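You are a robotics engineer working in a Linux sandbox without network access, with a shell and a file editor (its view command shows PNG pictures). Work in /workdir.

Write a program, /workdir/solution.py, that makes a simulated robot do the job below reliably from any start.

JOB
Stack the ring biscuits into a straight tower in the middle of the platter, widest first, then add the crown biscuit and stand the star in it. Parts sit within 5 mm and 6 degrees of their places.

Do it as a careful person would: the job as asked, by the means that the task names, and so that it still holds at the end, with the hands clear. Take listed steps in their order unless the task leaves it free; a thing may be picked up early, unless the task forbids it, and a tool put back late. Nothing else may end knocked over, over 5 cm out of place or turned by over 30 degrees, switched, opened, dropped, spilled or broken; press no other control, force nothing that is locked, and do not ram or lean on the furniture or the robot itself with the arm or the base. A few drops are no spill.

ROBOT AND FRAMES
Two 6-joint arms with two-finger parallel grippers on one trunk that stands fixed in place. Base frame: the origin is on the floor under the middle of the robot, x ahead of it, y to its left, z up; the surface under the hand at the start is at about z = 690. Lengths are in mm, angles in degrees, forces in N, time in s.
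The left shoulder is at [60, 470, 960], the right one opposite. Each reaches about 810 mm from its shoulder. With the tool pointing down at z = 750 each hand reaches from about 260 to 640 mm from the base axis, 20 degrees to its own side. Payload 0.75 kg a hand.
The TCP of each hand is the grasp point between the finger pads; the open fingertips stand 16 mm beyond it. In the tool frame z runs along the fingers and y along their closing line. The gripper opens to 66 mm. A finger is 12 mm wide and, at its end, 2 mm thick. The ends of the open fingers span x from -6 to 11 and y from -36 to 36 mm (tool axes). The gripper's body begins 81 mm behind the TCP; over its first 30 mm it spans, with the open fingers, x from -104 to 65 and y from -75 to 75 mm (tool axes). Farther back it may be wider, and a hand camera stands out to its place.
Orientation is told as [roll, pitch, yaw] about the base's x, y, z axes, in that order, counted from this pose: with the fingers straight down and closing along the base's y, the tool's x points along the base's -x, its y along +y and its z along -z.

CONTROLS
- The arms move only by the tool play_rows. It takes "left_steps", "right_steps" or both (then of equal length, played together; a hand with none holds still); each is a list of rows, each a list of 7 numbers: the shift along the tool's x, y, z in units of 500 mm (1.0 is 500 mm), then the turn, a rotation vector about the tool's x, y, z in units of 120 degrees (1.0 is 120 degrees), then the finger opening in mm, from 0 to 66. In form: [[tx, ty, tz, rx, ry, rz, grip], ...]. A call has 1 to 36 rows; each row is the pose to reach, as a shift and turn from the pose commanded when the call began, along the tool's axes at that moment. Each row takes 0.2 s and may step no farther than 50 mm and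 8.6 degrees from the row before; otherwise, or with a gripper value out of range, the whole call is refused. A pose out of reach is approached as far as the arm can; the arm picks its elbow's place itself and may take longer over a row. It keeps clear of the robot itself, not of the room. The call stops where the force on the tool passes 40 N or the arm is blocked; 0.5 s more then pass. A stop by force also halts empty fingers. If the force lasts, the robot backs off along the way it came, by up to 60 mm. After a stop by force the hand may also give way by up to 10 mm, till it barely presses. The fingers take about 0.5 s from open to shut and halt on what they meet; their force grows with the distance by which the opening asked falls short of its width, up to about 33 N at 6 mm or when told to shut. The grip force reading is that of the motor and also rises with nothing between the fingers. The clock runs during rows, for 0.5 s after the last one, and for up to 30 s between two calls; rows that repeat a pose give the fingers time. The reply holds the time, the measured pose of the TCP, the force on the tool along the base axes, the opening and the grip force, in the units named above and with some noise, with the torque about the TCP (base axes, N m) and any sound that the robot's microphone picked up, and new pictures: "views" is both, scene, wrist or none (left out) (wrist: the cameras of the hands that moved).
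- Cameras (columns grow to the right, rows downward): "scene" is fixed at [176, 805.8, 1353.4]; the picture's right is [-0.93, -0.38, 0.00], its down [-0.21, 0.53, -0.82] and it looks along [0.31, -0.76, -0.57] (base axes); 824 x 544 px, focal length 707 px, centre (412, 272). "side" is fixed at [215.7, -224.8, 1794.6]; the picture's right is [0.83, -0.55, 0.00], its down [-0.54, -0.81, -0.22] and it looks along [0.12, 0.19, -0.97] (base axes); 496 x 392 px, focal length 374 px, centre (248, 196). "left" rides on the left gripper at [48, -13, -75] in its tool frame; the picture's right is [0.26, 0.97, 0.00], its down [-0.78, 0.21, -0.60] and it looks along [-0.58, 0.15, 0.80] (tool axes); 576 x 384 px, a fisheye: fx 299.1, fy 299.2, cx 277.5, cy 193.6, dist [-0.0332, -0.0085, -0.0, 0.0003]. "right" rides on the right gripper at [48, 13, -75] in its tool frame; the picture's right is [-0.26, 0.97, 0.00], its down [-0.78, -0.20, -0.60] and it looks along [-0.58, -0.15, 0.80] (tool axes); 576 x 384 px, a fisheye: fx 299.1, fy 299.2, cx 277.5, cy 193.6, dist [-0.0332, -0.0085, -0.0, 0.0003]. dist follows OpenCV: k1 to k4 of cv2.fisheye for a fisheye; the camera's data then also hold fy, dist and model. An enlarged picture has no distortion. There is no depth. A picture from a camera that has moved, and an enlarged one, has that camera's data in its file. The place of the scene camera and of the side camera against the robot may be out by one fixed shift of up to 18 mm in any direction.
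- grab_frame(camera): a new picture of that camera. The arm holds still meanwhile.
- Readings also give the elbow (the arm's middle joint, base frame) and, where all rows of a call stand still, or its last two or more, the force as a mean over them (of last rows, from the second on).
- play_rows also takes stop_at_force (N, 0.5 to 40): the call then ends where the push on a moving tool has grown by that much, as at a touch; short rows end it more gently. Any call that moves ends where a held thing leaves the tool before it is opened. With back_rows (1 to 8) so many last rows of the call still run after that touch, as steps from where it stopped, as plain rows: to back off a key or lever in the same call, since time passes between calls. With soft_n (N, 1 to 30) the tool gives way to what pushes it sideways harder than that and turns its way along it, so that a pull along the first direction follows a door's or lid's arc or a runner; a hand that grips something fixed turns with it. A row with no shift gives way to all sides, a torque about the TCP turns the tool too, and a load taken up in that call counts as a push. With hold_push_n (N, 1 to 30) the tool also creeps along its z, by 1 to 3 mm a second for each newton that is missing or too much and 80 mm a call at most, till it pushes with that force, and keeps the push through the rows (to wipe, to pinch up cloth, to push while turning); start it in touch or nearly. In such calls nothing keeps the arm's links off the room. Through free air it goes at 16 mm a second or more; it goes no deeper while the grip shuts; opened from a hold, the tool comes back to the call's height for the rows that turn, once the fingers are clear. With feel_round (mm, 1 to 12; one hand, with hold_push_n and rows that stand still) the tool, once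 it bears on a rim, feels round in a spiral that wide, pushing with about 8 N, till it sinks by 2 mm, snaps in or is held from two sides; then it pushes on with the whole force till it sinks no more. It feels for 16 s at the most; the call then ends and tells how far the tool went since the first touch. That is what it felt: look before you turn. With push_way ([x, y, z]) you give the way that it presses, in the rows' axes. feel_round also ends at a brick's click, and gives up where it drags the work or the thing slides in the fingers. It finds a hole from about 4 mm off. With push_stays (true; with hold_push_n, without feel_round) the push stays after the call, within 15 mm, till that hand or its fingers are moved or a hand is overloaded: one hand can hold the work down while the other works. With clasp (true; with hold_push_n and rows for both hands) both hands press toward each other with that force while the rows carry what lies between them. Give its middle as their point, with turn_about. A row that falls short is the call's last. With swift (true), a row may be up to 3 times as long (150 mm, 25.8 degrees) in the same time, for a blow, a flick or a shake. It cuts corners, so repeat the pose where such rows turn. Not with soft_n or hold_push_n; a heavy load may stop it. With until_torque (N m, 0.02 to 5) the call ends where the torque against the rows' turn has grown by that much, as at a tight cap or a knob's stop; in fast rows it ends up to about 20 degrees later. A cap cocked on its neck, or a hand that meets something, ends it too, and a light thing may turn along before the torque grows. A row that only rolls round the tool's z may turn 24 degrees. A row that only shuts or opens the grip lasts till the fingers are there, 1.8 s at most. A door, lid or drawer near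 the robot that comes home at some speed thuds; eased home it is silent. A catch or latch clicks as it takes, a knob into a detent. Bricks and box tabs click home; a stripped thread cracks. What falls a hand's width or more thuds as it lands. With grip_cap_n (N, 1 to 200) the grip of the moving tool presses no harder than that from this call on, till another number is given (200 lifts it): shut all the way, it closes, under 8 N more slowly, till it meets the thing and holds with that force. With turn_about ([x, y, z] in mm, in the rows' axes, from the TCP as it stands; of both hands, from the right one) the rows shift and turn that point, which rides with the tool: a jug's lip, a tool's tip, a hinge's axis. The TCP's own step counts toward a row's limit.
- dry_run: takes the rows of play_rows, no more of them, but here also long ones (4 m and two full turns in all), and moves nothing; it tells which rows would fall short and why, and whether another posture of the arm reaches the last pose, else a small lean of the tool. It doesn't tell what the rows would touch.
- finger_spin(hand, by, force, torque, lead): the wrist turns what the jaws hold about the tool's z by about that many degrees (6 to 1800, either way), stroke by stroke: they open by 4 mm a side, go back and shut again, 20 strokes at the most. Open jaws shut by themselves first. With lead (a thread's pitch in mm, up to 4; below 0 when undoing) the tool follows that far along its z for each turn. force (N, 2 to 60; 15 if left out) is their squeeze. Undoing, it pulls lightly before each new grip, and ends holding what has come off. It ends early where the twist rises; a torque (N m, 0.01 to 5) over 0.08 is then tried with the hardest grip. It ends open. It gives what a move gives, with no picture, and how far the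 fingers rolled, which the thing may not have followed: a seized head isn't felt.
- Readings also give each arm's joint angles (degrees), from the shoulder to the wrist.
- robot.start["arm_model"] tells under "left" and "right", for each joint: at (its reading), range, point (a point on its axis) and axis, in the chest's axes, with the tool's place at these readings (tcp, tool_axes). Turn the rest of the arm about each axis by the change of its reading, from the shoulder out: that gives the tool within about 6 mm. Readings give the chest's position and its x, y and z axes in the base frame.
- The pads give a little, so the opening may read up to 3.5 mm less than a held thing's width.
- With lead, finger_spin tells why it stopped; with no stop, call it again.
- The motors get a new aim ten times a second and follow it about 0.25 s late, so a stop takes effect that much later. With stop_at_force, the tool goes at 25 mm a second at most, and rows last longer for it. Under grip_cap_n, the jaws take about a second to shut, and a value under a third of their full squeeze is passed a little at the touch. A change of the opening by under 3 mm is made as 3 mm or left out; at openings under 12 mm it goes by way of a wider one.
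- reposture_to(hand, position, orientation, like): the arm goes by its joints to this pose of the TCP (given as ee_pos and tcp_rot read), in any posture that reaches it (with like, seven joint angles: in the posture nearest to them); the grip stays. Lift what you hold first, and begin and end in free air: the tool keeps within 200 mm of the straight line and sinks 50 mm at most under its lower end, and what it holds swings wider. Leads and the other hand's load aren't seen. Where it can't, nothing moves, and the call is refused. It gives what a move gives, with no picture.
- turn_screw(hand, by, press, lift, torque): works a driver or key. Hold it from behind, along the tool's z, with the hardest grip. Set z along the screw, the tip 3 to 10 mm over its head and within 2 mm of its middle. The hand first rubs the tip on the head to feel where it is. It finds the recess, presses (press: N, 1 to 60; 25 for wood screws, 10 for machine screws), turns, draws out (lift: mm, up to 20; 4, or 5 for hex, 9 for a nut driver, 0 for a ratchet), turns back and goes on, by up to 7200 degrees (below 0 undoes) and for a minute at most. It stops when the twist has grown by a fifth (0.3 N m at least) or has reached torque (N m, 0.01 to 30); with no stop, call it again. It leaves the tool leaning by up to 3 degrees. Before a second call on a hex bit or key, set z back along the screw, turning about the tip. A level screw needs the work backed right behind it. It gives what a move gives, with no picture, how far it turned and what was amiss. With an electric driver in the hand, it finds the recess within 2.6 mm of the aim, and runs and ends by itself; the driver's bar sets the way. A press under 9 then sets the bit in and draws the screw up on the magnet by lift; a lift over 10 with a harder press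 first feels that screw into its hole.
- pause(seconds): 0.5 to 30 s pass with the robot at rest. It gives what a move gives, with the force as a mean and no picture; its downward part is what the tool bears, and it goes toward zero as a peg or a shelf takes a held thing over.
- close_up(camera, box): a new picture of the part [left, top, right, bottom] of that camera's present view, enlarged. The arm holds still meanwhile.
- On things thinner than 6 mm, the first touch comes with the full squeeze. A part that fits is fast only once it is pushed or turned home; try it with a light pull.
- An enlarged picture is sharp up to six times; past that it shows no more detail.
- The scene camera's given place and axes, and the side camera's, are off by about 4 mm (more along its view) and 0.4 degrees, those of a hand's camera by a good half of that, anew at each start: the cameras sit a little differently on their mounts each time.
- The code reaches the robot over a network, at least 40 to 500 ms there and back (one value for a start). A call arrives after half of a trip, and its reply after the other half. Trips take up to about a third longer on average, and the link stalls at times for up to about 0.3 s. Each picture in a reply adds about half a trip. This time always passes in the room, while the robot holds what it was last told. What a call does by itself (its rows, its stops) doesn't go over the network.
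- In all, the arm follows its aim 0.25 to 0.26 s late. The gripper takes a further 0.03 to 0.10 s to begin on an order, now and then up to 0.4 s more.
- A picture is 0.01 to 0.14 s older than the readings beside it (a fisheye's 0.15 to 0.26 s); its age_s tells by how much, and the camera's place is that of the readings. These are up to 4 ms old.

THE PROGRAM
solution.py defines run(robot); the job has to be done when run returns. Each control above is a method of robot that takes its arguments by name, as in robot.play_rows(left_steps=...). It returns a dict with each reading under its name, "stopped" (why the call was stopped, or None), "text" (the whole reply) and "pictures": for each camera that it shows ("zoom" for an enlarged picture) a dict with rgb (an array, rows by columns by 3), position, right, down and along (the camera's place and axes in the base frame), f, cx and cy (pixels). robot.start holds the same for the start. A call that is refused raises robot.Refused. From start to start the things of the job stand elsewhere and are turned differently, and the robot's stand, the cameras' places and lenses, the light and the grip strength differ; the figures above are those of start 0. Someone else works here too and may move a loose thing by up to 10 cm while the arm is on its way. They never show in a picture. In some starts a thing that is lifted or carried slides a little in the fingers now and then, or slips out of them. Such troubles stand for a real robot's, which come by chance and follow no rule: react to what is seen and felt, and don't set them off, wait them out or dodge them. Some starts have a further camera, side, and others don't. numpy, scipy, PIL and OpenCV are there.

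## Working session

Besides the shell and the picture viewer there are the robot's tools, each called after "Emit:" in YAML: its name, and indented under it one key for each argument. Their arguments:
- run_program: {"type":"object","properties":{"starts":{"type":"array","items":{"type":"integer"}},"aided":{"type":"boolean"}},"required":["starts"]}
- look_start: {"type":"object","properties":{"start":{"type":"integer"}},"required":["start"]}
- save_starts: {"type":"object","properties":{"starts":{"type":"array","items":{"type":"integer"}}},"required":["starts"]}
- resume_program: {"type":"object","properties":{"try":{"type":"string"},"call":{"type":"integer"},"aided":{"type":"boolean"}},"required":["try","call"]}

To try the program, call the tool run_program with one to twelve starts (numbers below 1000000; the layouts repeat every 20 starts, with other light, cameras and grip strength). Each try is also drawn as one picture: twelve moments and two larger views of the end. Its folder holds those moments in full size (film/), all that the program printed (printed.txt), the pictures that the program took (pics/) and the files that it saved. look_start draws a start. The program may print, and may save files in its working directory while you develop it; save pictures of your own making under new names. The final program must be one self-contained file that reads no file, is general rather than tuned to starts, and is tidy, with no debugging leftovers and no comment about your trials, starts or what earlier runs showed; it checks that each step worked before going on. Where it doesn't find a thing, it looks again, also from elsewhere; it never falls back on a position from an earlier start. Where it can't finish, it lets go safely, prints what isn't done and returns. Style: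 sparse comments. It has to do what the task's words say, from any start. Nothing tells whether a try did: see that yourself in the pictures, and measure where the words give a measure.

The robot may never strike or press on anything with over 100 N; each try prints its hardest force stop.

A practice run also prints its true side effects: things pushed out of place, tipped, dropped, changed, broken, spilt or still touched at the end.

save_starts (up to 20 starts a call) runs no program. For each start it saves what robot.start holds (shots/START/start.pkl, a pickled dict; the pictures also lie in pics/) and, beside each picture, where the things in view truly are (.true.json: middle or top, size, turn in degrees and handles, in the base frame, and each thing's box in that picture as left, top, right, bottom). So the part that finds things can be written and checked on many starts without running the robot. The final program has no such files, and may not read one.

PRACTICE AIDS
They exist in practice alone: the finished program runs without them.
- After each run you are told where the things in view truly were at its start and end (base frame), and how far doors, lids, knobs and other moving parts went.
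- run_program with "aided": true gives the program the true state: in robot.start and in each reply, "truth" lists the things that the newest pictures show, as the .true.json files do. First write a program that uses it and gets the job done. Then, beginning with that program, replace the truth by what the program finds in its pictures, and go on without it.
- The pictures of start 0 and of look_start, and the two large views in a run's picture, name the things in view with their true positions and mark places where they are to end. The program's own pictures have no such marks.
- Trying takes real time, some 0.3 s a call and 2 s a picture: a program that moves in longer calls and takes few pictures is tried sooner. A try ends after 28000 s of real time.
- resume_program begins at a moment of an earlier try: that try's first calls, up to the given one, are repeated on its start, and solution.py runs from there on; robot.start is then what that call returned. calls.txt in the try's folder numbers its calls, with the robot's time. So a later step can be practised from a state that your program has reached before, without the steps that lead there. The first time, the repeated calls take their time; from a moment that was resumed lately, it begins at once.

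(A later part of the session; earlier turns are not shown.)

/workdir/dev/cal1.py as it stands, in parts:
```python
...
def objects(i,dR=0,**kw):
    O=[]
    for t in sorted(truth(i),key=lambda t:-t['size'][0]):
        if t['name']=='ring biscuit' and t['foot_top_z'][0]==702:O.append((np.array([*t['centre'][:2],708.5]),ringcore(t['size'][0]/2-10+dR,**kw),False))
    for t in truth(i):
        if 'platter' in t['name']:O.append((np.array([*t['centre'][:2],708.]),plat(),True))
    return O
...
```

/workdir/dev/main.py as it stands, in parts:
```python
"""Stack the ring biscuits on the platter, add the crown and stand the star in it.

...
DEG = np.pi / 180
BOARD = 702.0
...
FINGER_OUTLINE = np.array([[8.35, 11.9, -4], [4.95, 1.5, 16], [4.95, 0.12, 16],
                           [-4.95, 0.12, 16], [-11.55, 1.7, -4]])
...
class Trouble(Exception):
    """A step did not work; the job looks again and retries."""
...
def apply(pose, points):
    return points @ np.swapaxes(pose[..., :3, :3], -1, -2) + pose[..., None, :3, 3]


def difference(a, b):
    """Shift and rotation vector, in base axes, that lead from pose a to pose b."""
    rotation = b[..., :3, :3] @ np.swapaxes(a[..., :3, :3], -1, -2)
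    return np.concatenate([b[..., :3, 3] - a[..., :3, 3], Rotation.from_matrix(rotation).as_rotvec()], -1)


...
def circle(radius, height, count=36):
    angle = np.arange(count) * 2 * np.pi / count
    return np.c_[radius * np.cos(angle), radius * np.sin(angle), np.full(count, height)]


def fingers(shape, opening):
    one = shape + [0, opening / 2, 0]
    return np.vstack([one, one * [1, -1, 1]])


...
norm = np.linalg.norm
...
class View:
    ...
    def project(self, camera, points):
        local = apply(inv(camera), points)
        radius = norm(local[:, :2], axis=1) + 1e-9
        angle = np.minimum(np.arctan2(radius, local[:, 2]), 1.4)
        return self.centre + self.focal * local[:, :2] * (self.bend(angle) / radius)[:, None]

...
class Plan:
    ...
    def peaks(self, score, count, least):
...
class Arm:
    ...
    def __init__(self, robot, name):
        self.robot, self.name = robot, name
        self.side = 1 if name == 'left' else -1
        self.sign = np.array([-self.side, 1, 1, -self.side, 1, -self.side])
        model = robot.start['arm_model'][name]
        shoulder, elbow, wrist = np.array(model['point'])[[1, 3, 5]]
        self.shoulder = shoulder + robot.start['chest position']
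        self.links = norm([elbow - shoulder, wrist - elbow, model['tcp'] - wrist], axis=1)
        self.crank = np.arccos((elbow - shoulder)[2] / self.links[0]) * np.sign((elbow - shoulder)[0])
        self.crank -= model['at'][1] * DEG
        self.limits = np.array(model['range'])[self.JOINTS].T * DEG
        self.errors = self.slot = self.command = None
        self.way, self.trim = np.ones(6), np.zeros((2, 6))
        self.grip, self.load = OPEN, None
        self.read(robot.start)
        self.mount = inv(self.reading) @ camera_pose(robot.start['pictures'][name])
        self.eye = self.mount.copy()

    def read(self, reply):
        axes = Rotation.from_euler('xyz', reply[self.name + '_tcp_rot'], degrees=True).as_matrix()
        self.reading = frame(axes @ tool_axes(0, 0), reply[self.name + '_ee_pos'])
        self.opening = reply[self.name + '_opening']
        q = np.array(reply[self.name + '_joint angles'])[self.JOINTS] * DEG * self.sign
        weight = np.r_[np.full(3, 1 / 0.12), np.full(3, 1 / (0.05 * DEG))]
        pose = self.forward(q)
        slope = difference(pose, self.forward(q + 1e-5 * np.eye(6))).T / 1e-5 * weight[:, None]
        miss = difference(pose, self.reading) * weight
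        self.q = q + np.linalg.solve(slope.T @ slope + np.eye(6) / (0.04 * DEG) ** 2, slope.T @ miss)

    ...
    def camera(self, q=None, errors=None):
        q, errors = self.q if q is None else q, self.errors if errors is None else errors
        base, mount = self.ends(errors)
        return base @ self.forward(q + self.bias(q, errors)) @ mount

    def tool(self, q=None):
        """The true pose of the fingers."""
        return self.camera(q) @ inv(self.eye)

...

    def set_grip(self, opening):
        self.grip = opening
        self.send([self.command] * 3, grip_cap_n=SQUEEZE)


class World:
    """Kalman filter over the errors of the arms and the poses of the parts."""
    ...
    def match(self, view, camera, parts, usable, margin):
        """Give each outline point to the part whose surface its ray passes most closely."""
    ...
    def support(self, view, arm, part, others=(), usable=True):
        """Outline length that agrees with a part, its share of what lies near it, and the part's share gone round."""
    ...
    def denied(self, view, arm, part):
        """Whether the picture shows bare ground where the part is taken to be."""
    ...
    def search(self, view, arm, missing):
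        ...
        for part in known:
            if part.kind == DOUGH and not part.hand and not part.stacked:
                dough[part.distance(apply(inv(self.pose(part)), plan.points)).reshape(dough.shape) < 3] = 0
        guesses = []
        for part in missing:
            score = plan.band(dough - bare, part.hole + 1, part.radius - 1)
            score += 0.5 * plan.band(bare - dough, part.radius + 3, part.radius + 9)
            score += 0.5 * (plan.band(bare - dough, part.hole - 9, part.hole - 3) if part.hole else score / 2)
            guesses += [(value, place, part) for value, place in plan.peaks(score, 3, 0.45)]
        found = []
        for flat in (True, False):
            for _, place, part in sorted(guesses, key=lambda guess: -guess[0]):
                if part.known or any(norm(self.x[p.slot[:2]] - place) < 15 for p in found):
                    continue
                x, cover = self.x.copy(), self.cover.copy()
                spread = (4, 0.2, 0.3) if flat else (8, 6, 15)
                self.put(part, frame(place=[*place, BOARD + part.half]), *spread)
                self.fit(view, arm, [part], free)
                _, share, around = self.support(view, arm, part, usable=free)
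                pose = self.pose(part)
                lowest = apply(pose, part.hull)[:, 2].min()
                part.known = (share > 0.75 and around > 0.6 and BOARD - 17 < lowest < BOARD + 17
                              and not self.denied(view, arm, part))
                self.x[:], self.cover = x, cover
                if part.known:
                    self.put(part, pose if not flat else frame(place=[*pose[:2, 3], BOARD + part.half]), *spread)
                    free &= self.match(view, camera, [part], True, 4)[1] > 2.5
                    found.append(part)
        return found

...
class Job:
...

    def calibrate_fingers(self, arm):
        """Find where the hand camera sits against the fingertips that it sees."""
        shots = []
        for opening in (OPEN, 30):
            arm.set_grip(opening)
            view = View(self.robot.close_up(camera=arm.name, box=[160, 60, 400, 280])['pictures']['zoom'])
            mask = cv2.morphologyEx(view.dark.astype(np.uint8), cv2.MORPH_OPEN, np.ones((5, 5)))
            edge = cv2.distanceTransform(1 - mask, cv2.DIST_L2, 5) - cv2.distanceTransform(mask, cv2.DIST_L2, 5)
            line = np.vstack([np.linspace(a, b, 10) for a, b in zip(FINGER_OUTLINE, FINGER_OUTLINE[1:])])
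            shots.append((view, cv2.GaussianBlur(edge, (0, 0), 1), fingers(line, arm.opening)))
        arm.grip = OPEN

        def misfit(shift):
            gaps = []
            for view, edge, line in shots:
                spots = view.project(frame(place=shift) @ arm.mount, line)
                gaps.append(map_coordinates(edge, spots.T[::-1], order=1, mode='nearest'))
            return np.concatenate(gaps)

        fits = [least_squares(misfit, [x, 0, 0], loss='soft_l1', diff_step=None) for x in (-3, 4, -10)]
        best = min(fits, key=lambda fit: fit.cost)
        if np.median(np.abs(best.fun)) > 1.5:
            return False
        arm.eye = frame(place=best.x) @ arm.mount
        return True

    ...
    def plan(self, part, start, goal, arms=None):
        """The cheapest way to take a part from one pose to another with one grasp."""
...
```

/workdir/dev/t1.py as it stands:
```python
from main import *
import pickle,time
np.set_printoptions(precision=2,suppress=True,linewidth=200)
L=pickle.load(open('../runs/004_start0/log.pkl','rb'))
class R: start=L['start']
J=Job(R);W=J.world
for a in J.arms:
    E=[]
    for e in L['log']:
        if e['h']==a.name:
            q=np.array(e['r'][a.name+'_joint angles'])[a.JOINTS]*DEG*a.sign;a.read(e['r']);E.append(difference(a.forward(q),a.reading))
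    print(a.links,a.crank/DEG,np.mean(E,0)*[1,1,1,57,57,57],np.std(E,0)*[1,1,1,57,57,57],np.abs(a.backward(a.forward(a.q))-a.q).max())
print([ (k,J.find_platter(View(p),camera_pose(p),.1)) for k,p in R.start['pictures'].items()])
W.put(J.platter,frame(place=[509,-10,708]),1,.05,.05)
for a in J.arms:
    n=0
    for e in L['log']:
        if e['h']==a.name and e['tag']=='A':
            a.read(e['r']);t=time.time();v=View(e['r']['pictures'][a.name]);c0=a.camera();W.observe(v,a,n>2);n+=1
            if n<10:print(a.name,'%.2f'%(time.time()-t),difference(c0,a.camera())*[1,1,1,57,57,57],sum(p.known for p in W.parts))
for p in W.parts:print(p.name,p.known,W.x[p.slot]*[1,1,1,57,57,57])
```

```bash
cd /workdir/dev; cat > hook.py <<'EOF'


# ---- debug hook (development only) ----
import pickle, time, traceback, copy
np.set_printoptions(precision=1, suppress=True, linewidth=220)
U = np.array([1, 1, 1, 1 / DEG, 1 / DEG, 1 / DEG])
DEBUG = dict(n=0, t=0, truth=None, overlay=OVERLAY if 'OVERLAY' in globals() else True, pic=None, force=None, calls=[])


class Spy:
    def __init__(self, robot):
        self._robot, self.start, self.Refused = robot, robot.start, robot.Refused

    def __getattr__(self, name):
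        f = getattr(self._robot, name)

        def call(**kw):
            try:
                r = f(**kw)
            except self.Refused as e:
                say('REFUSED', name, str(e)[:200])
                raise
            DEBUG['n'] += 1
            DEBUG['t'] = r.get('time', DEBUG['t'])
            if r.get('truth'):
                DEBUG['truth'] = r['truth']
            if r.get('pictures'):
                DEBUG['pic'] = list(r['pictures'].values())[0]
            if 'left_wrist_force' in r:
                DEBUG['last'] = {k: v for k, v in r.items() if k not in ('pictures', 'text', 'truth')}
            extra = {k: v for k, v in r.items() if k not in KEYS}
            if extra or r.get('stopped'):
                say('  reply', name, r.get('stopped'), str(extra)[:300])
            DEBUG['calls'].append((name, kw, {k: v for k, v in r.items() if k not in ('pictures', 'text')}))
            return r
        return call


KEYS = {'stopped', 'text', 'time', 'chest position', 'chest axes', 'truth', 'pictures'} | {
    h + k for h in ('left', 'right') for k in
    ('_ee_pos', '_tcp_rot', '_wrist_force', '_ft_torque', '_opening', '_gripper_force', '_joint angles', '_elbow')}


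def say(*a):
    print('[%3d %5.0fs]' % (DEBUG['n'], DEBUG['t']), *a)


def true_of(part):
    T = DEBUG['truth'] or []
    if part.name.startswith('ring'):
        c = [t for t in T if t['name'] == 'ring biscuit']
        c = [t for t in c if abs(max(t['size']) - (144 - 8 * int(part.name.split()[1]))) < 3.5]
    else:
        c = [t for t in T if {'crown': 'crown', 'platter': 'platter', 'star': 'star', 'holder': 'xxx'}[part.name] in t['name']]
    return c[0] if c else None


def overlay(job, arm, view, camera):
    if not DEBUG['overlay']:
        return
    W = job.world
    im = np.ascontiguousarray(DEBUG['pic']['rgb'][..., ::-1])
    k = 2 if im.shape[0] < 500 else 1.5
    im = cv2.resize(im, None, fx=k, fy=k, interpolation=cv2.INTER_CUBIC)
    parts = [p for p in W.parts if p.known]
    owner, gap, depth, _, agrees = W.match(view, camera, parts, True, 7)
    for s, o, g, a, d, px in zip(view.spot, owner, gap, agrees, depth, view.pixel):
        c = (255, 0, 255) if o < 0 or abs(g) > 6 or not a else (0, 255, 0) if abs(g) < 0.6 + 0.7 * d * px else (0, 0, 255) if g < 0 else (0, 255, 255)
        cv2.circle(im, tuple(int(v) for v in (s + 0.5) * k), 1, c, -1)
    for p in parts:
        s = view.project(camera, W.pose(p)[None, :3, 3])[0]
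        cv2.putText(im, p.name.split()[-1], tuple(int(v) for v in (s + 0.5) * k), 0, 0.45, (0, 0, 0), 1)
    for s in view.project(camera, apply(arm.tool(), fingers(FINGER_OUTLINE[1:4], arm.opening))):
        cv2.circle(im, tuple(int(v) for v in (s + 0.5) * k), 2, (255, 255, 0), -1)
    cv2.imwrite('o%03d.jpg' % DEBUG['n'], im, [cv2.IMWRITE_JPEG_QUALITY, 88])


def snapshot(job):
    robot = job.robot
    job.robot = None
    for a in job.arms:
        a.robot = None
    try:
        state = dict(job={k: v for k, v in job.__dict__.items() if k not in ('board', 'world', 'arms', 'platter', 'biscuits', 'parked', 'star', 'holder')},
                     x=job.world.x.copy(), cover=job.world.cover.astype(np.float64),
                     arms=[{k: (v.name if isinstance(v, Part) else copy.deepcopy(v)) for k, v in a.__dict__.items()} for a in job.arms],
                     parts=[{k: (v.name if isinstance(v, Arm) else copy.deepcopy(v)) for k, v in p.__dict__.items()} for p in job.world.parts])
    finally:
        job.robot = robot
        for a in job.arms:
            a.robot = robot
    return state


def wrap(cls, name, after):
    old = getattr(cls, name)

    def new(self, *a, **k):
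        r = old(self, *a, **k)
        after(self, r, *a, **k)
        return r
    setattr(cls, name, new)


JOB = []
SNAPS = {}
_observe = World.observe


def observe(self, view, arm, *a, **k):
    job = JOB[0]
    SNAPS[DEBUG['n']] = (arm.name, snapshot(job), DEBUG['truth'])
    c0, before = arm.camera(), {p for p in self.parts if p.known}
    x0 = self.x.copy()
    t = time.process_time()
    r = _observe(self, view, arm, *a, **k)
    now = {p for p in self.parts if p.known}
    moved = [(p.name, self.x[p.slot[:3]] - x0[p.slot[:3]]) for p in now & before if norm(self.x[p.slot[:3]] - x0[p.slot[:3]]) > 1.0]
    say('  look', arm.name, 'cam', difference(c0, arm.camera()) * U, '+', [p.name for p in now - before], '-', [p.name for p in before - now],
        moved if len(moved) < 4 else '%d moved' % len(moved), '%.1fs' % (time.process_time() - t))
    overlay(job, arm, view, arm.camera())
    return r


World.observe = observe


def report(job, parts=None):
    W = job.world
    for p in parts or W.parts:
        t = true_of(p)
        P = W.pose(p)
        say('   ', p.name, 'known' if p.known else 'UNKNOWN', P[:3, 3], 'tilt %.1f' % (np.arccos(min(1, P[2, 2])) / DEG),
            ('true', t['centre'], t['tilt'], t['foot_top_z']) if t else '')


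def force(arm):
    return np.array(DEBUG['last'][arm.name + '_wrist_force']), DEBUG['last'][arm.name + '_gripper_force']


wrap(Job, 'survey', lambda s, r: (say('survey done', 'edge', s.far_edge, s.middle), report(s)))
wrap(Job, 'calibrate_fingers', lambda s, r, arm: say('  fingers', arm.name, r, arm.eye[:3, 3] - arm.mount[:3, 3]))
wrap(Job, 'plan', lambda s, r, part, *a, **k: say('PLAN', part.name, '%.1f' % r[0], *(
    (r[1].name, 'lean %.0f' % (np.arcsin(r[2][0, 2]) / DEG), 'aside %.0f' % r[2][1, 3], 'open %.0f' % r[3], 'spin %.0f' % (r[4] / DEG),
     'to %.0f' % (np.arctan2(r[5][1, 0], r[5][0, 0]) / DEG)) if len(r) > 1 else ())))
wrap(Arm, 'settle', lambda s, r, pose, *a, **k: say('  settle', s.name, difference(pose, s.tool()) * U, force(s)[0]))
wrap(Arm, 'glide', lambda s, r, pose, *a, **k: say('  glide', s.name, difference(pose, s.tool()) * U, force(s)[0]))
wrap(Job, 'travel', lambda s, r, arm, pose, *a, **k: say('  travel', arm.name, pose[:3, 3], difference(pose, arm.tool()) * U))
wrap(Arm, 'set_grip', lambda s, r, o, *a, **k: say('  grip', s.name, '%.0f' % o, s.opening, force(s)[1]))
wrap(Job, 'pick', lambda s, r, arm, part, *a, **k: (say('PICKED', part.name), report(s, [part])))
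wrap(Job, 'place', lambda s, r, arm, part, *a, **k: (say('PLACED', part.name), report(s, [part])))
_init = Trouble.__init__
Trouble.__init__ = lambda self, *a: (say('TROUBLE', *a), _init(self, *a))[1]


def run(robot):
    job = Job(Spy(robot))
    JOB.append(job)
    t = time.process_time()
    try:
        job.run()
    except Exception:
        print(traceback.format_exc())
    say('END cpu %.0f' % (time.process_time() - t))
    report(job)
    pickle.dump(dict(start={k: v for k, v in robot.start.items() if k != 'text'}, snaps=SNAPS, calls=DEBUG['calls']), open('log.pkl', 'wb'))
EOF
cat > mk.sh <<'EOF'
#!/bin/sh
cd /workdir; cat dev/main.py dev/hook.py > solution.py; python -c "import solution"
EOF
python - <<'EOF'
import re
s=open('main.py').read()
old=s[s.index("                _, share, around = self.support(view, arm, part, usable=free)"):s.index("                self.x[:], self.cover = x, cover\n                if part.known:")]
new='''                _, share, around = self.support(view, arm, part, usable=free)
                pose = self.pose(part)
                lowest = apply(pose, part.hull)[:, 2].min()
                fits = around > 0.6 if flat else around > 0.75 and BOARD - 17 < lowest < BOARD + 2
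                part.known = fits and share > 0.75 and not self.denied(view, arm, part)
'''
s=s.replace(old,new)
s=s.replace("guesses += [(value, place, part) for value, place in plan.peaks(score, 3, 0.45)]","guesses += [(value, place, part) for value, place in plan.peaks(score, 2, 0.6)]")
open('main.py','w').write(s)
EOF
python t1.py | tail -14; sh mk.sh
```

```text
right 0.05 [-0.34 -0.71  0.08  0.01  0.04  0.02] 13
platter True [509.05  -9.84 708.19  -0.02   0.12   0.  ]
ring 1 True [557.11 180.63 707.97   0.15  -0.03  -0.01]
ring 2 True [ 415.6  -210.39  708.16   -0.19    0.2     0.01]
ring 3 True [ 575.17 -199.21  707.96   -0.08   -0.04   -0.01]
ring 4 True [420.76 324.24 708.5    0.27   0.02   0.  ]
ring 5 True [ 571.22 -343.75  708.29   -0.04   -0.05   -0.  ]
ring 6 True [595.44 358.06 708.27   0.2   -0.03  -0.  ]
ring 7 True [407.18 184.22 708.21   0.19  -0.09   0.  ]
ring 8 True [354.35 -46.   708.1   -0.01   0.14  -0.  ]
ring 9 True [358.38  68.94 708.21  -0.01   0.22   0.  ]
ring 10 True [ 351.18 -320.31  708.48    0.04    0.01    0.  ]
ring 11 True [321.75 258.29 708.46  -0.     0.02  -0.  ]
crown True [ 325.49 -136.09  710.82    0.11    0.09   -0.  ]
```

Emit:
run_program:
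  starts: [0]
  aided: true

```text
start 0: the program ran to its end; ended at 798 s after 396 calls; force stops 0; side effects: none; picture: runs/006_start0/film.png
truly, at the start (base frame, mm): ring biscuit middle [559.0, 180.0, 708.0], turned -90.0 degrees; ring biscuit middle [414.0, -210.0, 708.0], turned -50.0 degrees; ring biscuit middle [574.0, -200.0, 708.0], turned -10.0 degrees; ring biscuit middle [424.0, 325.0, 708.0], turned 30.0 degrees; ring biscuit middle [569.0, -345.0, 708.0], turned 70.0 degrees; ring biscuit middle [599.0, 357.0, 708.0], turned 105.0 degrees; ring biscuit middle [409.0, 185.0, 708.0], turned 150.0 degrees; ring biscuit middle [354.0, -45.0, 708.0], turned -170.0 degrees; ring biscuit middle [359.0, 70.0, 708.0], turned -130.0 degrees; ring biscuit middle [349.0, -320.0, 708.0], turned -90.0 degrees; ring biscuit middle [324.0, 260.0, 708.0], turned -50.0 degrees; crown biscuit middle [324.0, -135.0, 711.0], turned -90.0 degrees; sugar star middle [429.0, -380.0, 737.0], turned -90.0 degrees; long blue board middle [459.0, -10.0, 712.0], turned -90.0 degrees; cake platter middle [509.0, -10.0, 708.0], turned -90.0 degrees; tower leaflet middle [769.0, -37.0, 823.0], turned -90.0 degrees
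truly, at the end (base frame, mm): ring biscuit middle [510.0, -10.0, 720.0], turned -75.0 degrees; ring biscuit middle [508.0, -10.0, 733.0], turned -15.0 degrees; ring biscuit middle [510.0, -11.0, 746.0], turned -5.0 degrees; ring biscuit middle [511.0, -11.0, 759.0], turned -65.0 degrees; ring biscuit middle [509.0, -11.0, 772.0], turned 79.0 degrees; ring biscuit middle [507.0, -8.0, 785.0], turned 53.0 degrees; ring biscuit middle [508.0, -9.0, 798.0], turned 179.0 degrees; ring biscuit middle [508.0, -10.0, 811.0], turned -149.0 degrees; ring biscuit middle [508.0, -11.0, 824.0], turned -156.0 degrees; ring biscuit middle [509.0, -12.0, 837.0], turned 17.0 degrees; ring biscuit middle [509.0, -9.0, 850.0], turned 29.0 degrees; crown biscuit middle [511.0, -10.0, 865.0], turned -70.0 degrees; sugar star middle [429.0, -380.0, 737.0], turned -90.0 degrees; cake platter middle [509.0, -10.0, 708.0], turned -90.0 degrees; long blue board middle [459.0, -10.0, 712.0], turned -90.0 degrees; tower leaflet middle [769.0, -37.0, 823.0], turned -90.0 degrees
1] [-6.3  6.4 -0.4]
[392   790s]   reply play_rows None {"left joints allow a turn about the tool's z of": [170.0, -180.0]}
[392   790s]   glide left [ 1.   1.1  1.2 -0.1  0.   0.2] [-0.3  0.4  1.5]
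[393   791s]   reply play_rows None {'left_mean force': [-2.33, 2.53, 0.99], 'right_mean force': [0.01, 0.19, 0.13], "left joints allow a turn about the tool's z of": [170.0, -180.0]}
[393   791s]   grip left 56 55.9 0.1
[394   795s]   reply play_rows None {"left joints allow a turn about the tool's z of": [170.0, -170.0]}
[394   795s]   glide left [ 0.6  0.9 -1.5 -0.1 -0.   0. ] [ 1.  -0.9 -2.4]
[394   795s] PLACED crown
[394   795s]     crown known [501.2 -18.2 866. ] tilt 0.0 ('true', [511.0, -10.0, 865.0], 0, [856.0, 874.0])
[395   797s]   reply play_rows None {"left joints allow a turn about the tool's z of": [170.0, -170.0]}
[395   797s]   travel left [440.5  15.2 922.5] [ 0.2 -0.  -0.2  0.1 -0.4 -0.2]
[396   797s]   reply grab_frame None {'taken': ''}
[396   797s]   look left cam [ 0.2 -0.1 -0.9  0.1  0.   0. ] + [] - [] [] 0.1s
[396   797s] END cpu 16
[396   797s]     platter known [500.2 -19.3 708.3] tilt 0.2 ('true', [509.0, -10.0, 708.0], 0, [702.0, 714.0])
[396   797s]     ring 1 known [501.  -19.8 719.6] tilt 0.3 ('true', [510.0, -10.0, 720.0], 0, [714.0, 727.0])
[396   797s]     ring 2 known [498.4 -19.9 733.4] tilt 0.1 ('true', [508.0, -10.0, 733.0], 0, [727.0, 740.0])
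[396   797s]     ring 3 known [500.4 -20.6 746.2] tilt 0.3 ('true', [510.0, -11.0, 746.0], 0, [740.0, 753.0])
[396   797s]     ring 4 known [500.5 -20.5 759.2] tilt 0.1 ('true', [511.0, -11.0, 759.0], 0, [753.0, 766.0])
[396   797s]     ring 5 known [500.3 -20.4 771.9] tilt 0.3 ('true', [509.0, -11.0, 772.0], 0, [766.0, 779.0])
[396   797s]     ring 6 known [497.7 -17.2 785.1] tilt 0.1 ('true', [507.0, -8.0, 785.0], 0, [779.0, 792.0])
[396   797s]     ring 7 known [498.7 -18.4 798.1] tilt 0.2 ('true', [508.0, -9.0, 798.0], 0, [791.0, 804.0])
[396   797s]     ring 8 known [498.  -19.2 811.1] tilt 0.2 ('true', [508.0, -10.0, 811.0], 0, [804.0, 817.0])
[396   797s]     ring 9 known [498.7 -20.2 824.2] tilt 0.1 ('true', [508.0, -11.0, 824.0], 0, [817.0, 830.0])
[396   797s]     ring 10 known [499.6 -21.1 837.2] tilt 0.1 ('true', [509.0, -12.0, 837.0], 0, [830.0, 843.0])
[396   797s]     ring 11 known [498.8 -18.  850.4] tilt 0.1 ('true', [509.0, -9.0, 850.0], 0, [843.0, 856.0])
[396   797s]     crown known [500.7 -18.5 866. ] tilt 0.0 ('true', [511.0, -10.0, 865.0], 0, [856.0, 874.0])
```

```bash
cd /workdir
grep -v "  reply" runs/006_start0/printed.txt | cut -c1-200 | head -130
```

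```text
[  3     7s]   travel right [ 350. -450.  980.] [0.5 1.4 0.8 0.2 0.1 0.3]
[  4    11s]   travel left [433.2  25.5 914.1] [ 1.6 -0.2  0.5 -0.  -0.3  0.1]
[  6    11s]   look left cam [-1.9  0.6 -0.2 -0.2  2.2  0.8] + [] - [] [('platter', array([-10.9,   8.1,  -0. ]))] 0.0s
[  7    15s]   travel left [395.7 -10.6 853.4] [-1.  -0.7 -2.6  0.3  0.2 -0.3]
[  8    15s]   look left cam [ 1.3  2.9 -0.1  0.5  0.2 -0.9] + [] - [] [] 0.0s
[  9    20s]   travel left [469.1  40.6 852.7] [-0.3  0.3  1.9 -0.  -0.1  0.3]
[ 10    20s]   look left cam [ 0.4 -1.1  1.7 -0.2  0.6  0.1] + ['ring 3', 'ring 8'] - [] [('platter', array([-2.7,  1.8,  0. ]))] 0.9s
[ 11    25s]   travel left [309.9 156.4 908.4] [ 0.4  0.3 -0.5  0.1 -0.   0. ]
[ 12    25s]   look left cam [-0.7 -1.2  2.7  0.4  0.2  0.6] + ['ring 7', 'ring 4', 'ring 9', 'ring 6', 'ring 11'] - [] [('platter', array([-1. , -0.3,  0. ])), ('ring 8', array([-1.6, -2.3, -0.1]))] 
[ 13    28s]   grip left 66 66.0 0.0
[ 15    33s]   grip left 30 30.0 0.1
[ 16    33s]   fingers left True [-2.4  2.8 -0.4]
[ 17    37s]   travel left [370.9 307.1 907.9] [-1.3  0.3 -0.1 -0.1  0.1 -0. ]
[ 18    37s]   look left cam [-0.2 -0.5 -0.5  0.2  0.1 -0.1] + ['ring 1'] - [] [] 0.4s
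[ 19    41s]   travel left [501.4 300.5 907.9] [-0.7  0.1  1.1 -0.1 -0.3 -0.1]
[ 20    41s]   look left cam [-1.   0.2  0.5  0.   0.1  0.1] + [] - [] [] 0.0s
[ 21    45s]   travel left [350. 450. 980.] [-0.1 -0.9  0.1 -0.2  0.2 -0.3]
[ 22    50s]   travel right [401.7 -77.7 919.8] [ 1.5  0.2  1.   0.  -0.2  0.1]
[ 23    50s]   look right cam [-19.1  -6.6  -5.5   0.2  -3.5   2.6] + [] - [] [('platter', array([0.7, 0.8, 0. ])), ('ring 3', array([ 1. ,  0.6, -0.1]))] 0.1s
[ 24    54s]   travel right [ 451.6 -116.8  853.1] [ 0.   0.6  0.7  0.  -0.2 -0.2]
[ 25    54s]   look right cam [ 1.8 -3.9 -1.   0.2 -0.3  0.2] + [] - [] [] 0.0s
[ 26    59s]   travel right [428.5 -19.2 852.4] [ 0.3 -0.5  0.5 -0.1  0.  -0. ]
[ 27    59s]   look right cam [-1.5 -2.6 -1.3  0.   0.  -0. ] + ['ring 2', 'ring 5'] - [] [] 0.4s
[ 28    63s]   travel right [ 308.4 -192.6  908.1] [-0.3  0.3 -0.4  0.   0.1 -0.1]
[ 29    63s]   look right cam [-0.7  1.1  0.5  0.1 -0.   0. ] + ['crown', 'ring 10'] - [] [] 0.3s
[ 30    66s]   grip right 66 66.0 0.1
[ 32    70s]   grip right 30 29.8 0.1
[ 33    70s]   fingers right True [ 1.4 -0.   0.4]
[ 34    74s]   travel right [ 375.9 -342.1  908.5] [-0.2 -0.1  0.6 -0.1 -0.1  0. ]
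[ 35    74s]   look right cam [-0.7  0.4  0.2  0.  -0.   0. ] + [] - [] [] 0.0s
[ 36    78s]   travel right [ 506.6 -337.3  908.5] [-0.6 -0.3  0.2 -0.2  0.1  0.4]
[ 37    78s]   look right cam [-0.4 -0.5 -0.3 -0.   0.  -0.1] + [] - [] [] 0.0s
[ 37    78s] survey done edge 640.0 -19.0
[ 37    78s]     platter known [500.2 -19.3 708.1] tilt 0.1 ('true', [509.0, -10.0, 708.0], 0, [702.0, 714.0])
[ 37    78s]     ring 1 known [550.8 170.5 708.2] tilt 0.1 ('true', [559.0, 180.0, 708.0], 0, [702.0, 715.0])
[ 37    78s]     ring 2 known [ 404.1 -218.8  708.4] tilt 0.1 ('true', [414.0, -210.0, 708.0], 0, [702.0, 715.0])
[ 37    78s]     ring 3 known [ 563.7 -209.4  708.2] tilt 0.2 ('true', [574.0, -200.0, 708.0], 0, [702.0, 715.0])
[ 37    78s]     ring 4 known [416.1 316.1 708.5] tilt 0.1 ('true', [424.0, 325.0, 708.0], 0, [702.0, 715.0])
[ 37    78s]     ring 5 known [ 558.  -354.2  708.4] tilt 0.0 ('true', [569.0, -345.0, 708.0], 0, [702.0, 715.0])
[ 37    78s]     ring 6 known [591.2 347.6 708.5] tilt 0.0 ('true', [599.0, 357.0, 708.0], 0, [702.0, 715.0])
[ 37    78s]     ring 7 known [400.7 176.1 708.4] tilt 0.1 ('true', [409.0, 185.0, 708.0], 0, [702.0, 715.0])
[ 37    78s]     ring 8 known [345.1 -53.7 708.2] tilt 0.1 ('true', [354.0, -45.0, 708.0], 0, [702.0, 715.0])
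[ 37    78s]     ring 9 known [350.4  61.2 708.3] tilt 0.1 ('true', [359.0, 70.0, 708.0], 0, [702.0, 715.0])
[ 37    78s]     ring 10 known [ 338.9 -328.1  708.5] tilt 0.0 ('true', [349.0, -320.0, 708.0], 0, [702.0, 715.0])
[ 37    78s]     ring 11 known [316.1 251.2 708.5] tilt 0.0 ('true', [324.0, 260.0, 708.0], 0, [702.0, 715.0])
[ 37    78s]     crown known [ 314.6 -143.9  711. ] tilt 0.0 ('true', [324.0, -135.0, 711.0], 0, [702.0, 720.0])
[ 37    78s] PLAN ring 1 1.7 left lean 20 aside 59 open 30 spin -30 to -20
[ 38    82s]   travel right [ 350. -450.  980.] [ 1.2  0.7  0.5  0.2 -0.1 -0.1]
[ 39    87s]   travel left [576.9 223.7 781. ] [ 1.1 -0.5  0.7  0.2 -0.1 -0.2]
[ 40    87s]   look left cam [-0.3 -0.2  0.4 -0.2 -0.1 -0.1] + [] - [] [('ring 1', array([-0.1,  1.1, -0. ]))] 0.0s
[ 41    91s]   glide left [ 2.5 -0.6  1.7 -0.2 -0.5 -0.1] [-4.8  1.3  2.4]
[ 42    91s]   look left cam [ 0.5 -0.2  0.1 -0.   0.   0.1] + [] - [] [] 0.0s
[ 43    93s]   glide left [-0.4  1.4 -0.6  0.3 -0.1 -0.2] [-1.4  0.8  1.6]
[ 44    95s]   settle left [-0.4  0.  -0.4  0.1  0.2  0. ] [-3.4  1.2  1.2]
[ 45    97s]   glide left [-1.7  0.3 -0.1  0.1  0.4  0.2] [-4.9  2.9  1.6]
[ 46    99s]   settle left [-0.1 -0.4  0.  -0.2 -0.   0.1] [-5.2  2.   3.4]
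[ 47   101s]   grip left 0 14.9 10.0
[ 48   104s]   glide left [-0.9 -0.3 -3.1  0.1  0.4  0.1] [ 6.5 -3.6 -4.8]
[ 49   104s]   look left cam [-0.9  0.5  0.1 -0.1  0.  -0. ] + [] - [] [('ring 1', array([ 3.8, -3.5, -0.2]))] 0.0s
[ 49   104s] PICKED ring 1
[ 49   104s]     ring 1 known [554.1 167.8 739.9] tilt 1.1 ('true', [563.0, 176.0, 741.0], 0, [734.0, 748.0])
[ 50   109s]   travel left [513.6  39.3 763.8] [-0.1 -0.3 -0.2 -0.2  0.3 -0.1]
[ 51   109s]   look left cam [ 0.6 -1.   0.6  0.1  0.   0. ] + [] - [] [('ring 1', array([ 1. , -1.1,  0.2]))] 0.0s
[ 52   113s]   glide left [-0.3  0.1 -0.6  0.   0.1  0.1] [ 2.3 -1.   0.8]
[ 53   113s]   look left cam [ 0.3 -0.1 -0.   0.  -0.   0. ] + [] - [] [] 0.0s
[ 54   116s]   glide left [-0.1 -1.7  0.5 -0.2 -0.2  0.1] [-2.9  2.   0.7]
[ 57   120s]   settle left [ 0.1 -0.4  0.4 -0.  -0.1 -0. ] [ 3.3 -1.7 -4.7]
[ 58   122s]   glide left [-0.1 -0.6  2.  -0.1 -0.1  0.1] [-3.8  2.5  2.8]
[ 59   124s]   grip left 26 25.7 0.1
[ 60   128s]   glide left [ 0.7 -1.4  1.9 -0.4 -0.   0. ] [ 3.5 -4.4 -2.2]
[ 60   128s] PLACED ring 1
[ 60   128s]     ring 1 known [500.1 -19.9 720.5] tilt 0.0 ('true', [510.0, -10.0, 720.0], 0, [714.0, 727.0])
[ 61   130s]   travel left [440.5  15.2 849.7] [ 0.8 -0.4  0.7  0.2 -0.4  0.1]
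[ 62   130s]   look left cam [ 0.2  0.4  0.3 -0.   0.1 -0. ] + [] - [] [] 0.0s
[ 62   130s] PLAN ring 2 0.6 right lean 15 aside 55 open 30 spin 40 to 80
[ 63   137s]   travel left [350. 450. 980.] [ 1.   0.8  1.9  0.2 -0.5  0.1]
[ 64   141s]   travel right [ 366.7 -178.5  781. ] [ 0.6  0.5  0.7 -0.1 -0.3  0.2]
[ 65   141s]   look right cam [-0.4  0.3  0.4 -0.  -0.   0.2] + [] - [] [] 0.1s
[ 66   145s]   glide right [-0.3 -0.3 -0.6 -0.1  0.1 -0.2] [-2.4 -1.7  1. ]
[ 67   145s]   look right cam [ 0.9  0.3 -0.   0.3 -0.3 -0.1] + [] - [] [] 0.1s
[ 68   147s]   glide right [-0.1 -0.5 -0.   0.1 -0.   0. ] [2.  0.7 2.4]
[ 68   147s]   settle right [-0.1 -0.5 -0.   0.1 -0.   0. ] [2.  0.7 2.4]
[ 69   150s]   glide right [-1.5 -0.2 -0.5 -0.   0.4  0.2] [-2.9 -2.9  3.7]
[ 72   154s]   settle right [-0.2 -0.1 -0.2 -0.   0.1 -0.3] [2.2 0.  2.4]
[ 73   157s]   grip right 0 15.4 9.8
[ 74   160s]   glide right [-0.9 -0.2 -1.3 -0.   0.1  0. ] [ 3.8  3.1 -4.2]
[ 75   160s]   look right cam [-0.4 -0.4 -0.1 -0.2  0.3  0.1] + [] - [] [('ring 2', array([-3. , -2.2, -0.8]))] 0.1s
[ 75   160s] PICKED ring 2
[ 75   160s]     ring 2 known [ 400.  -221.   741.2] tilt 0.9 ('true', [409.0, -213.0, 743.0], 0, [736.0, 749.0])
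[ 76   165s]   travel right [445.2 -10.5 775.4] [ 0.9  0.9  0.7  0.2 -0.4 -0.1]
[ 77   165s]   look right cam [-0.1 -0.6 -0.5  0.1  0.   0.2] + [] - [] [] 0.1s
[ 78   168s]   glide right [ 0.1  0.7  0.2  0.2  0.  -0.1] [-8.1 -8.5  1.7]
[ 79   168s]   look right cam [-0.2 -0.2  0.2 -0.  -0.  -0. ] + [] - [] [] 0.1s
[ 80   171s]   glide right [ 0.9 -1.1  0.1 -0.2 -0.5  0.3] [-2.5 -3.7  1.1]
[ 82   174s]   settle right [ 0.1  0.2  0.  -0.1  0.1 -0.3] [-4.8 -5.9  1.4]
[ 83   176s]   glide right [-0.6 -0.3 -0.4 -0.  -0.   0.3] [-1.3 -2.3  2. ]
[ 84   177s]   grip right 26 26.2 0.1
[ 85   181s]   glide right [-0.8 -0.8 -1.5 -0.5  0.1  0.2] [ 0.7  1.  -3.2]
[ 85   181s] PLACED ring 2
[ 85   181s]     ring 2 known [499.6 -19.4 733.5] tilt 0.0 ('true', [508.0, -10.0, 733.0], 0, [727.0, 740.0])
[ 86   184s]   travel right [443.6 -50.7 857.3] [ 0.3  0.2  0.2  0.2 -0.1 -0.1]
[ 87   184s]   look right cam [ 0.  -0.1  0.2  0.  -0.1 -0.1] + [] - [] [('ring 2', array([-1.1, -0.8, -0. ]))] 0.1s
[ 87   184s] PLAN ring 3 0.5 right lean 20 aside -51 open 30 spin 20 to 20
[ 88   188s]   travel right [ 578.  -258.6  780.9] [ 0.9 -0.5  1.2  0.  -0.  -0.2]
[ 89   188s]   look right cam [ 0.2 -0.1  0.5 -0.  -0.  -0.1] + [] - [] [] 0.0s
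[ 90   192s]   glide right [ 1.4  0.3 -0.7  0.2 -0.3 -0.3] [-1.8 -1.2  0.7]
[ 91   192s]   look right cam [-0.3 -0.1 -0.3  0.   0.   0. ] + [] - [] [] 0.0s
[ 92   195s]   glide right [ 0.2  0.6  0.6  0.1 -0.1  0.3] [-3.1 -1.4  1.7]
[ 98   204s]   settle right [ 0.4  0.7  0.1  0.2 -0.2 -0.1] [-3.4 -1.5  1.8]
[ 99   206s]   glide right [-1.7  0.1 -0.3 -0.5  0.2  0.3] [-5.7 -2.   2.4]
[105   215s]   settle right [ 0.   0.2 -0.8  0.2  0.  -0.1] [ 2.7  2.  -3.7]
[106   217s]   grip right 0 13.7 9.8
[107   221s]   glide right [ 0.5 -0.   0.7  0.  -0.1  0.1] [ 7.1  2.4 -3.5]
[108   221s]   look right cam [ 0.1 -0.   0.2 -0.  -0.   0. ] + [] - [] [('ring 3', array([-0.7, -1.2,  0. ]))] 0.0s
[108   221s] PICKED ring 3
[108   221s]     ring 3 known [ 563.7 -211.2  743.9] tilt 0.4 ('true', [573.0, -201.0, 745.0], 1, [738.0, 752.0])
[109   226s]   travel right [515.9 -67.  789.9] [-2.2 -0.  -1.1 -0.1  0.3  0.1]
[110   226s]   look right cam [ 0.1  0.  -0.4  0.1 -0.   0. ] + [] - [] [] 0.1s
[111   229s]   glide right [-0.4  0.4  0.  -0.  -0.1  0.2] [-7.1 -5.5  1.1]
[112   229s]   look right cam [-0.1 -0.3  0.3  0.  -0.  -0. ] + [] - [] [] 0.0s
[113   231s]   glide right [-0.7 -1.1 -1.4 -0.1  0.1 -0.4] [-8.4 -7.6  1.5]
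[119   240s]   settle right [-0.2  0.8  0.5  0.1 -0.   0.1] [ 8.6  7.3 -4.2]
[120   242s]   glide right [ 0.9 -1.8 -0.1 -0.4 -0.   0.4] [-4.6 -2.7  2.8]
[121   245s]   grip right 25 24.7 0.1
[122   248s]   glide right [ 0.5 -0.2  0.7 -0.1  0.  -0.2] [ 1.   2.4 -3.9]
[122   248s] PLACED ring 3
[122   248s]     ring 3 known [500.8 -21.3 746.5] tilt 0.0 ('true', [510.0, -11.0, 746.0], 0, [740.0, 753.0])
[123   251s]   travel right [443.6 -50.7 863.8] [-0.1 -1.   0.2 -0.4 -0.1  0.2]
[124   251s]   look right cam [-0.2 -0.  -0.1  0.  -0.  -0. ] + [] - [] [] 0.0s
[124   251s] PLAN ring 4 1.6 left lean 15 aside -47 open 30 spin 0 to -90
```

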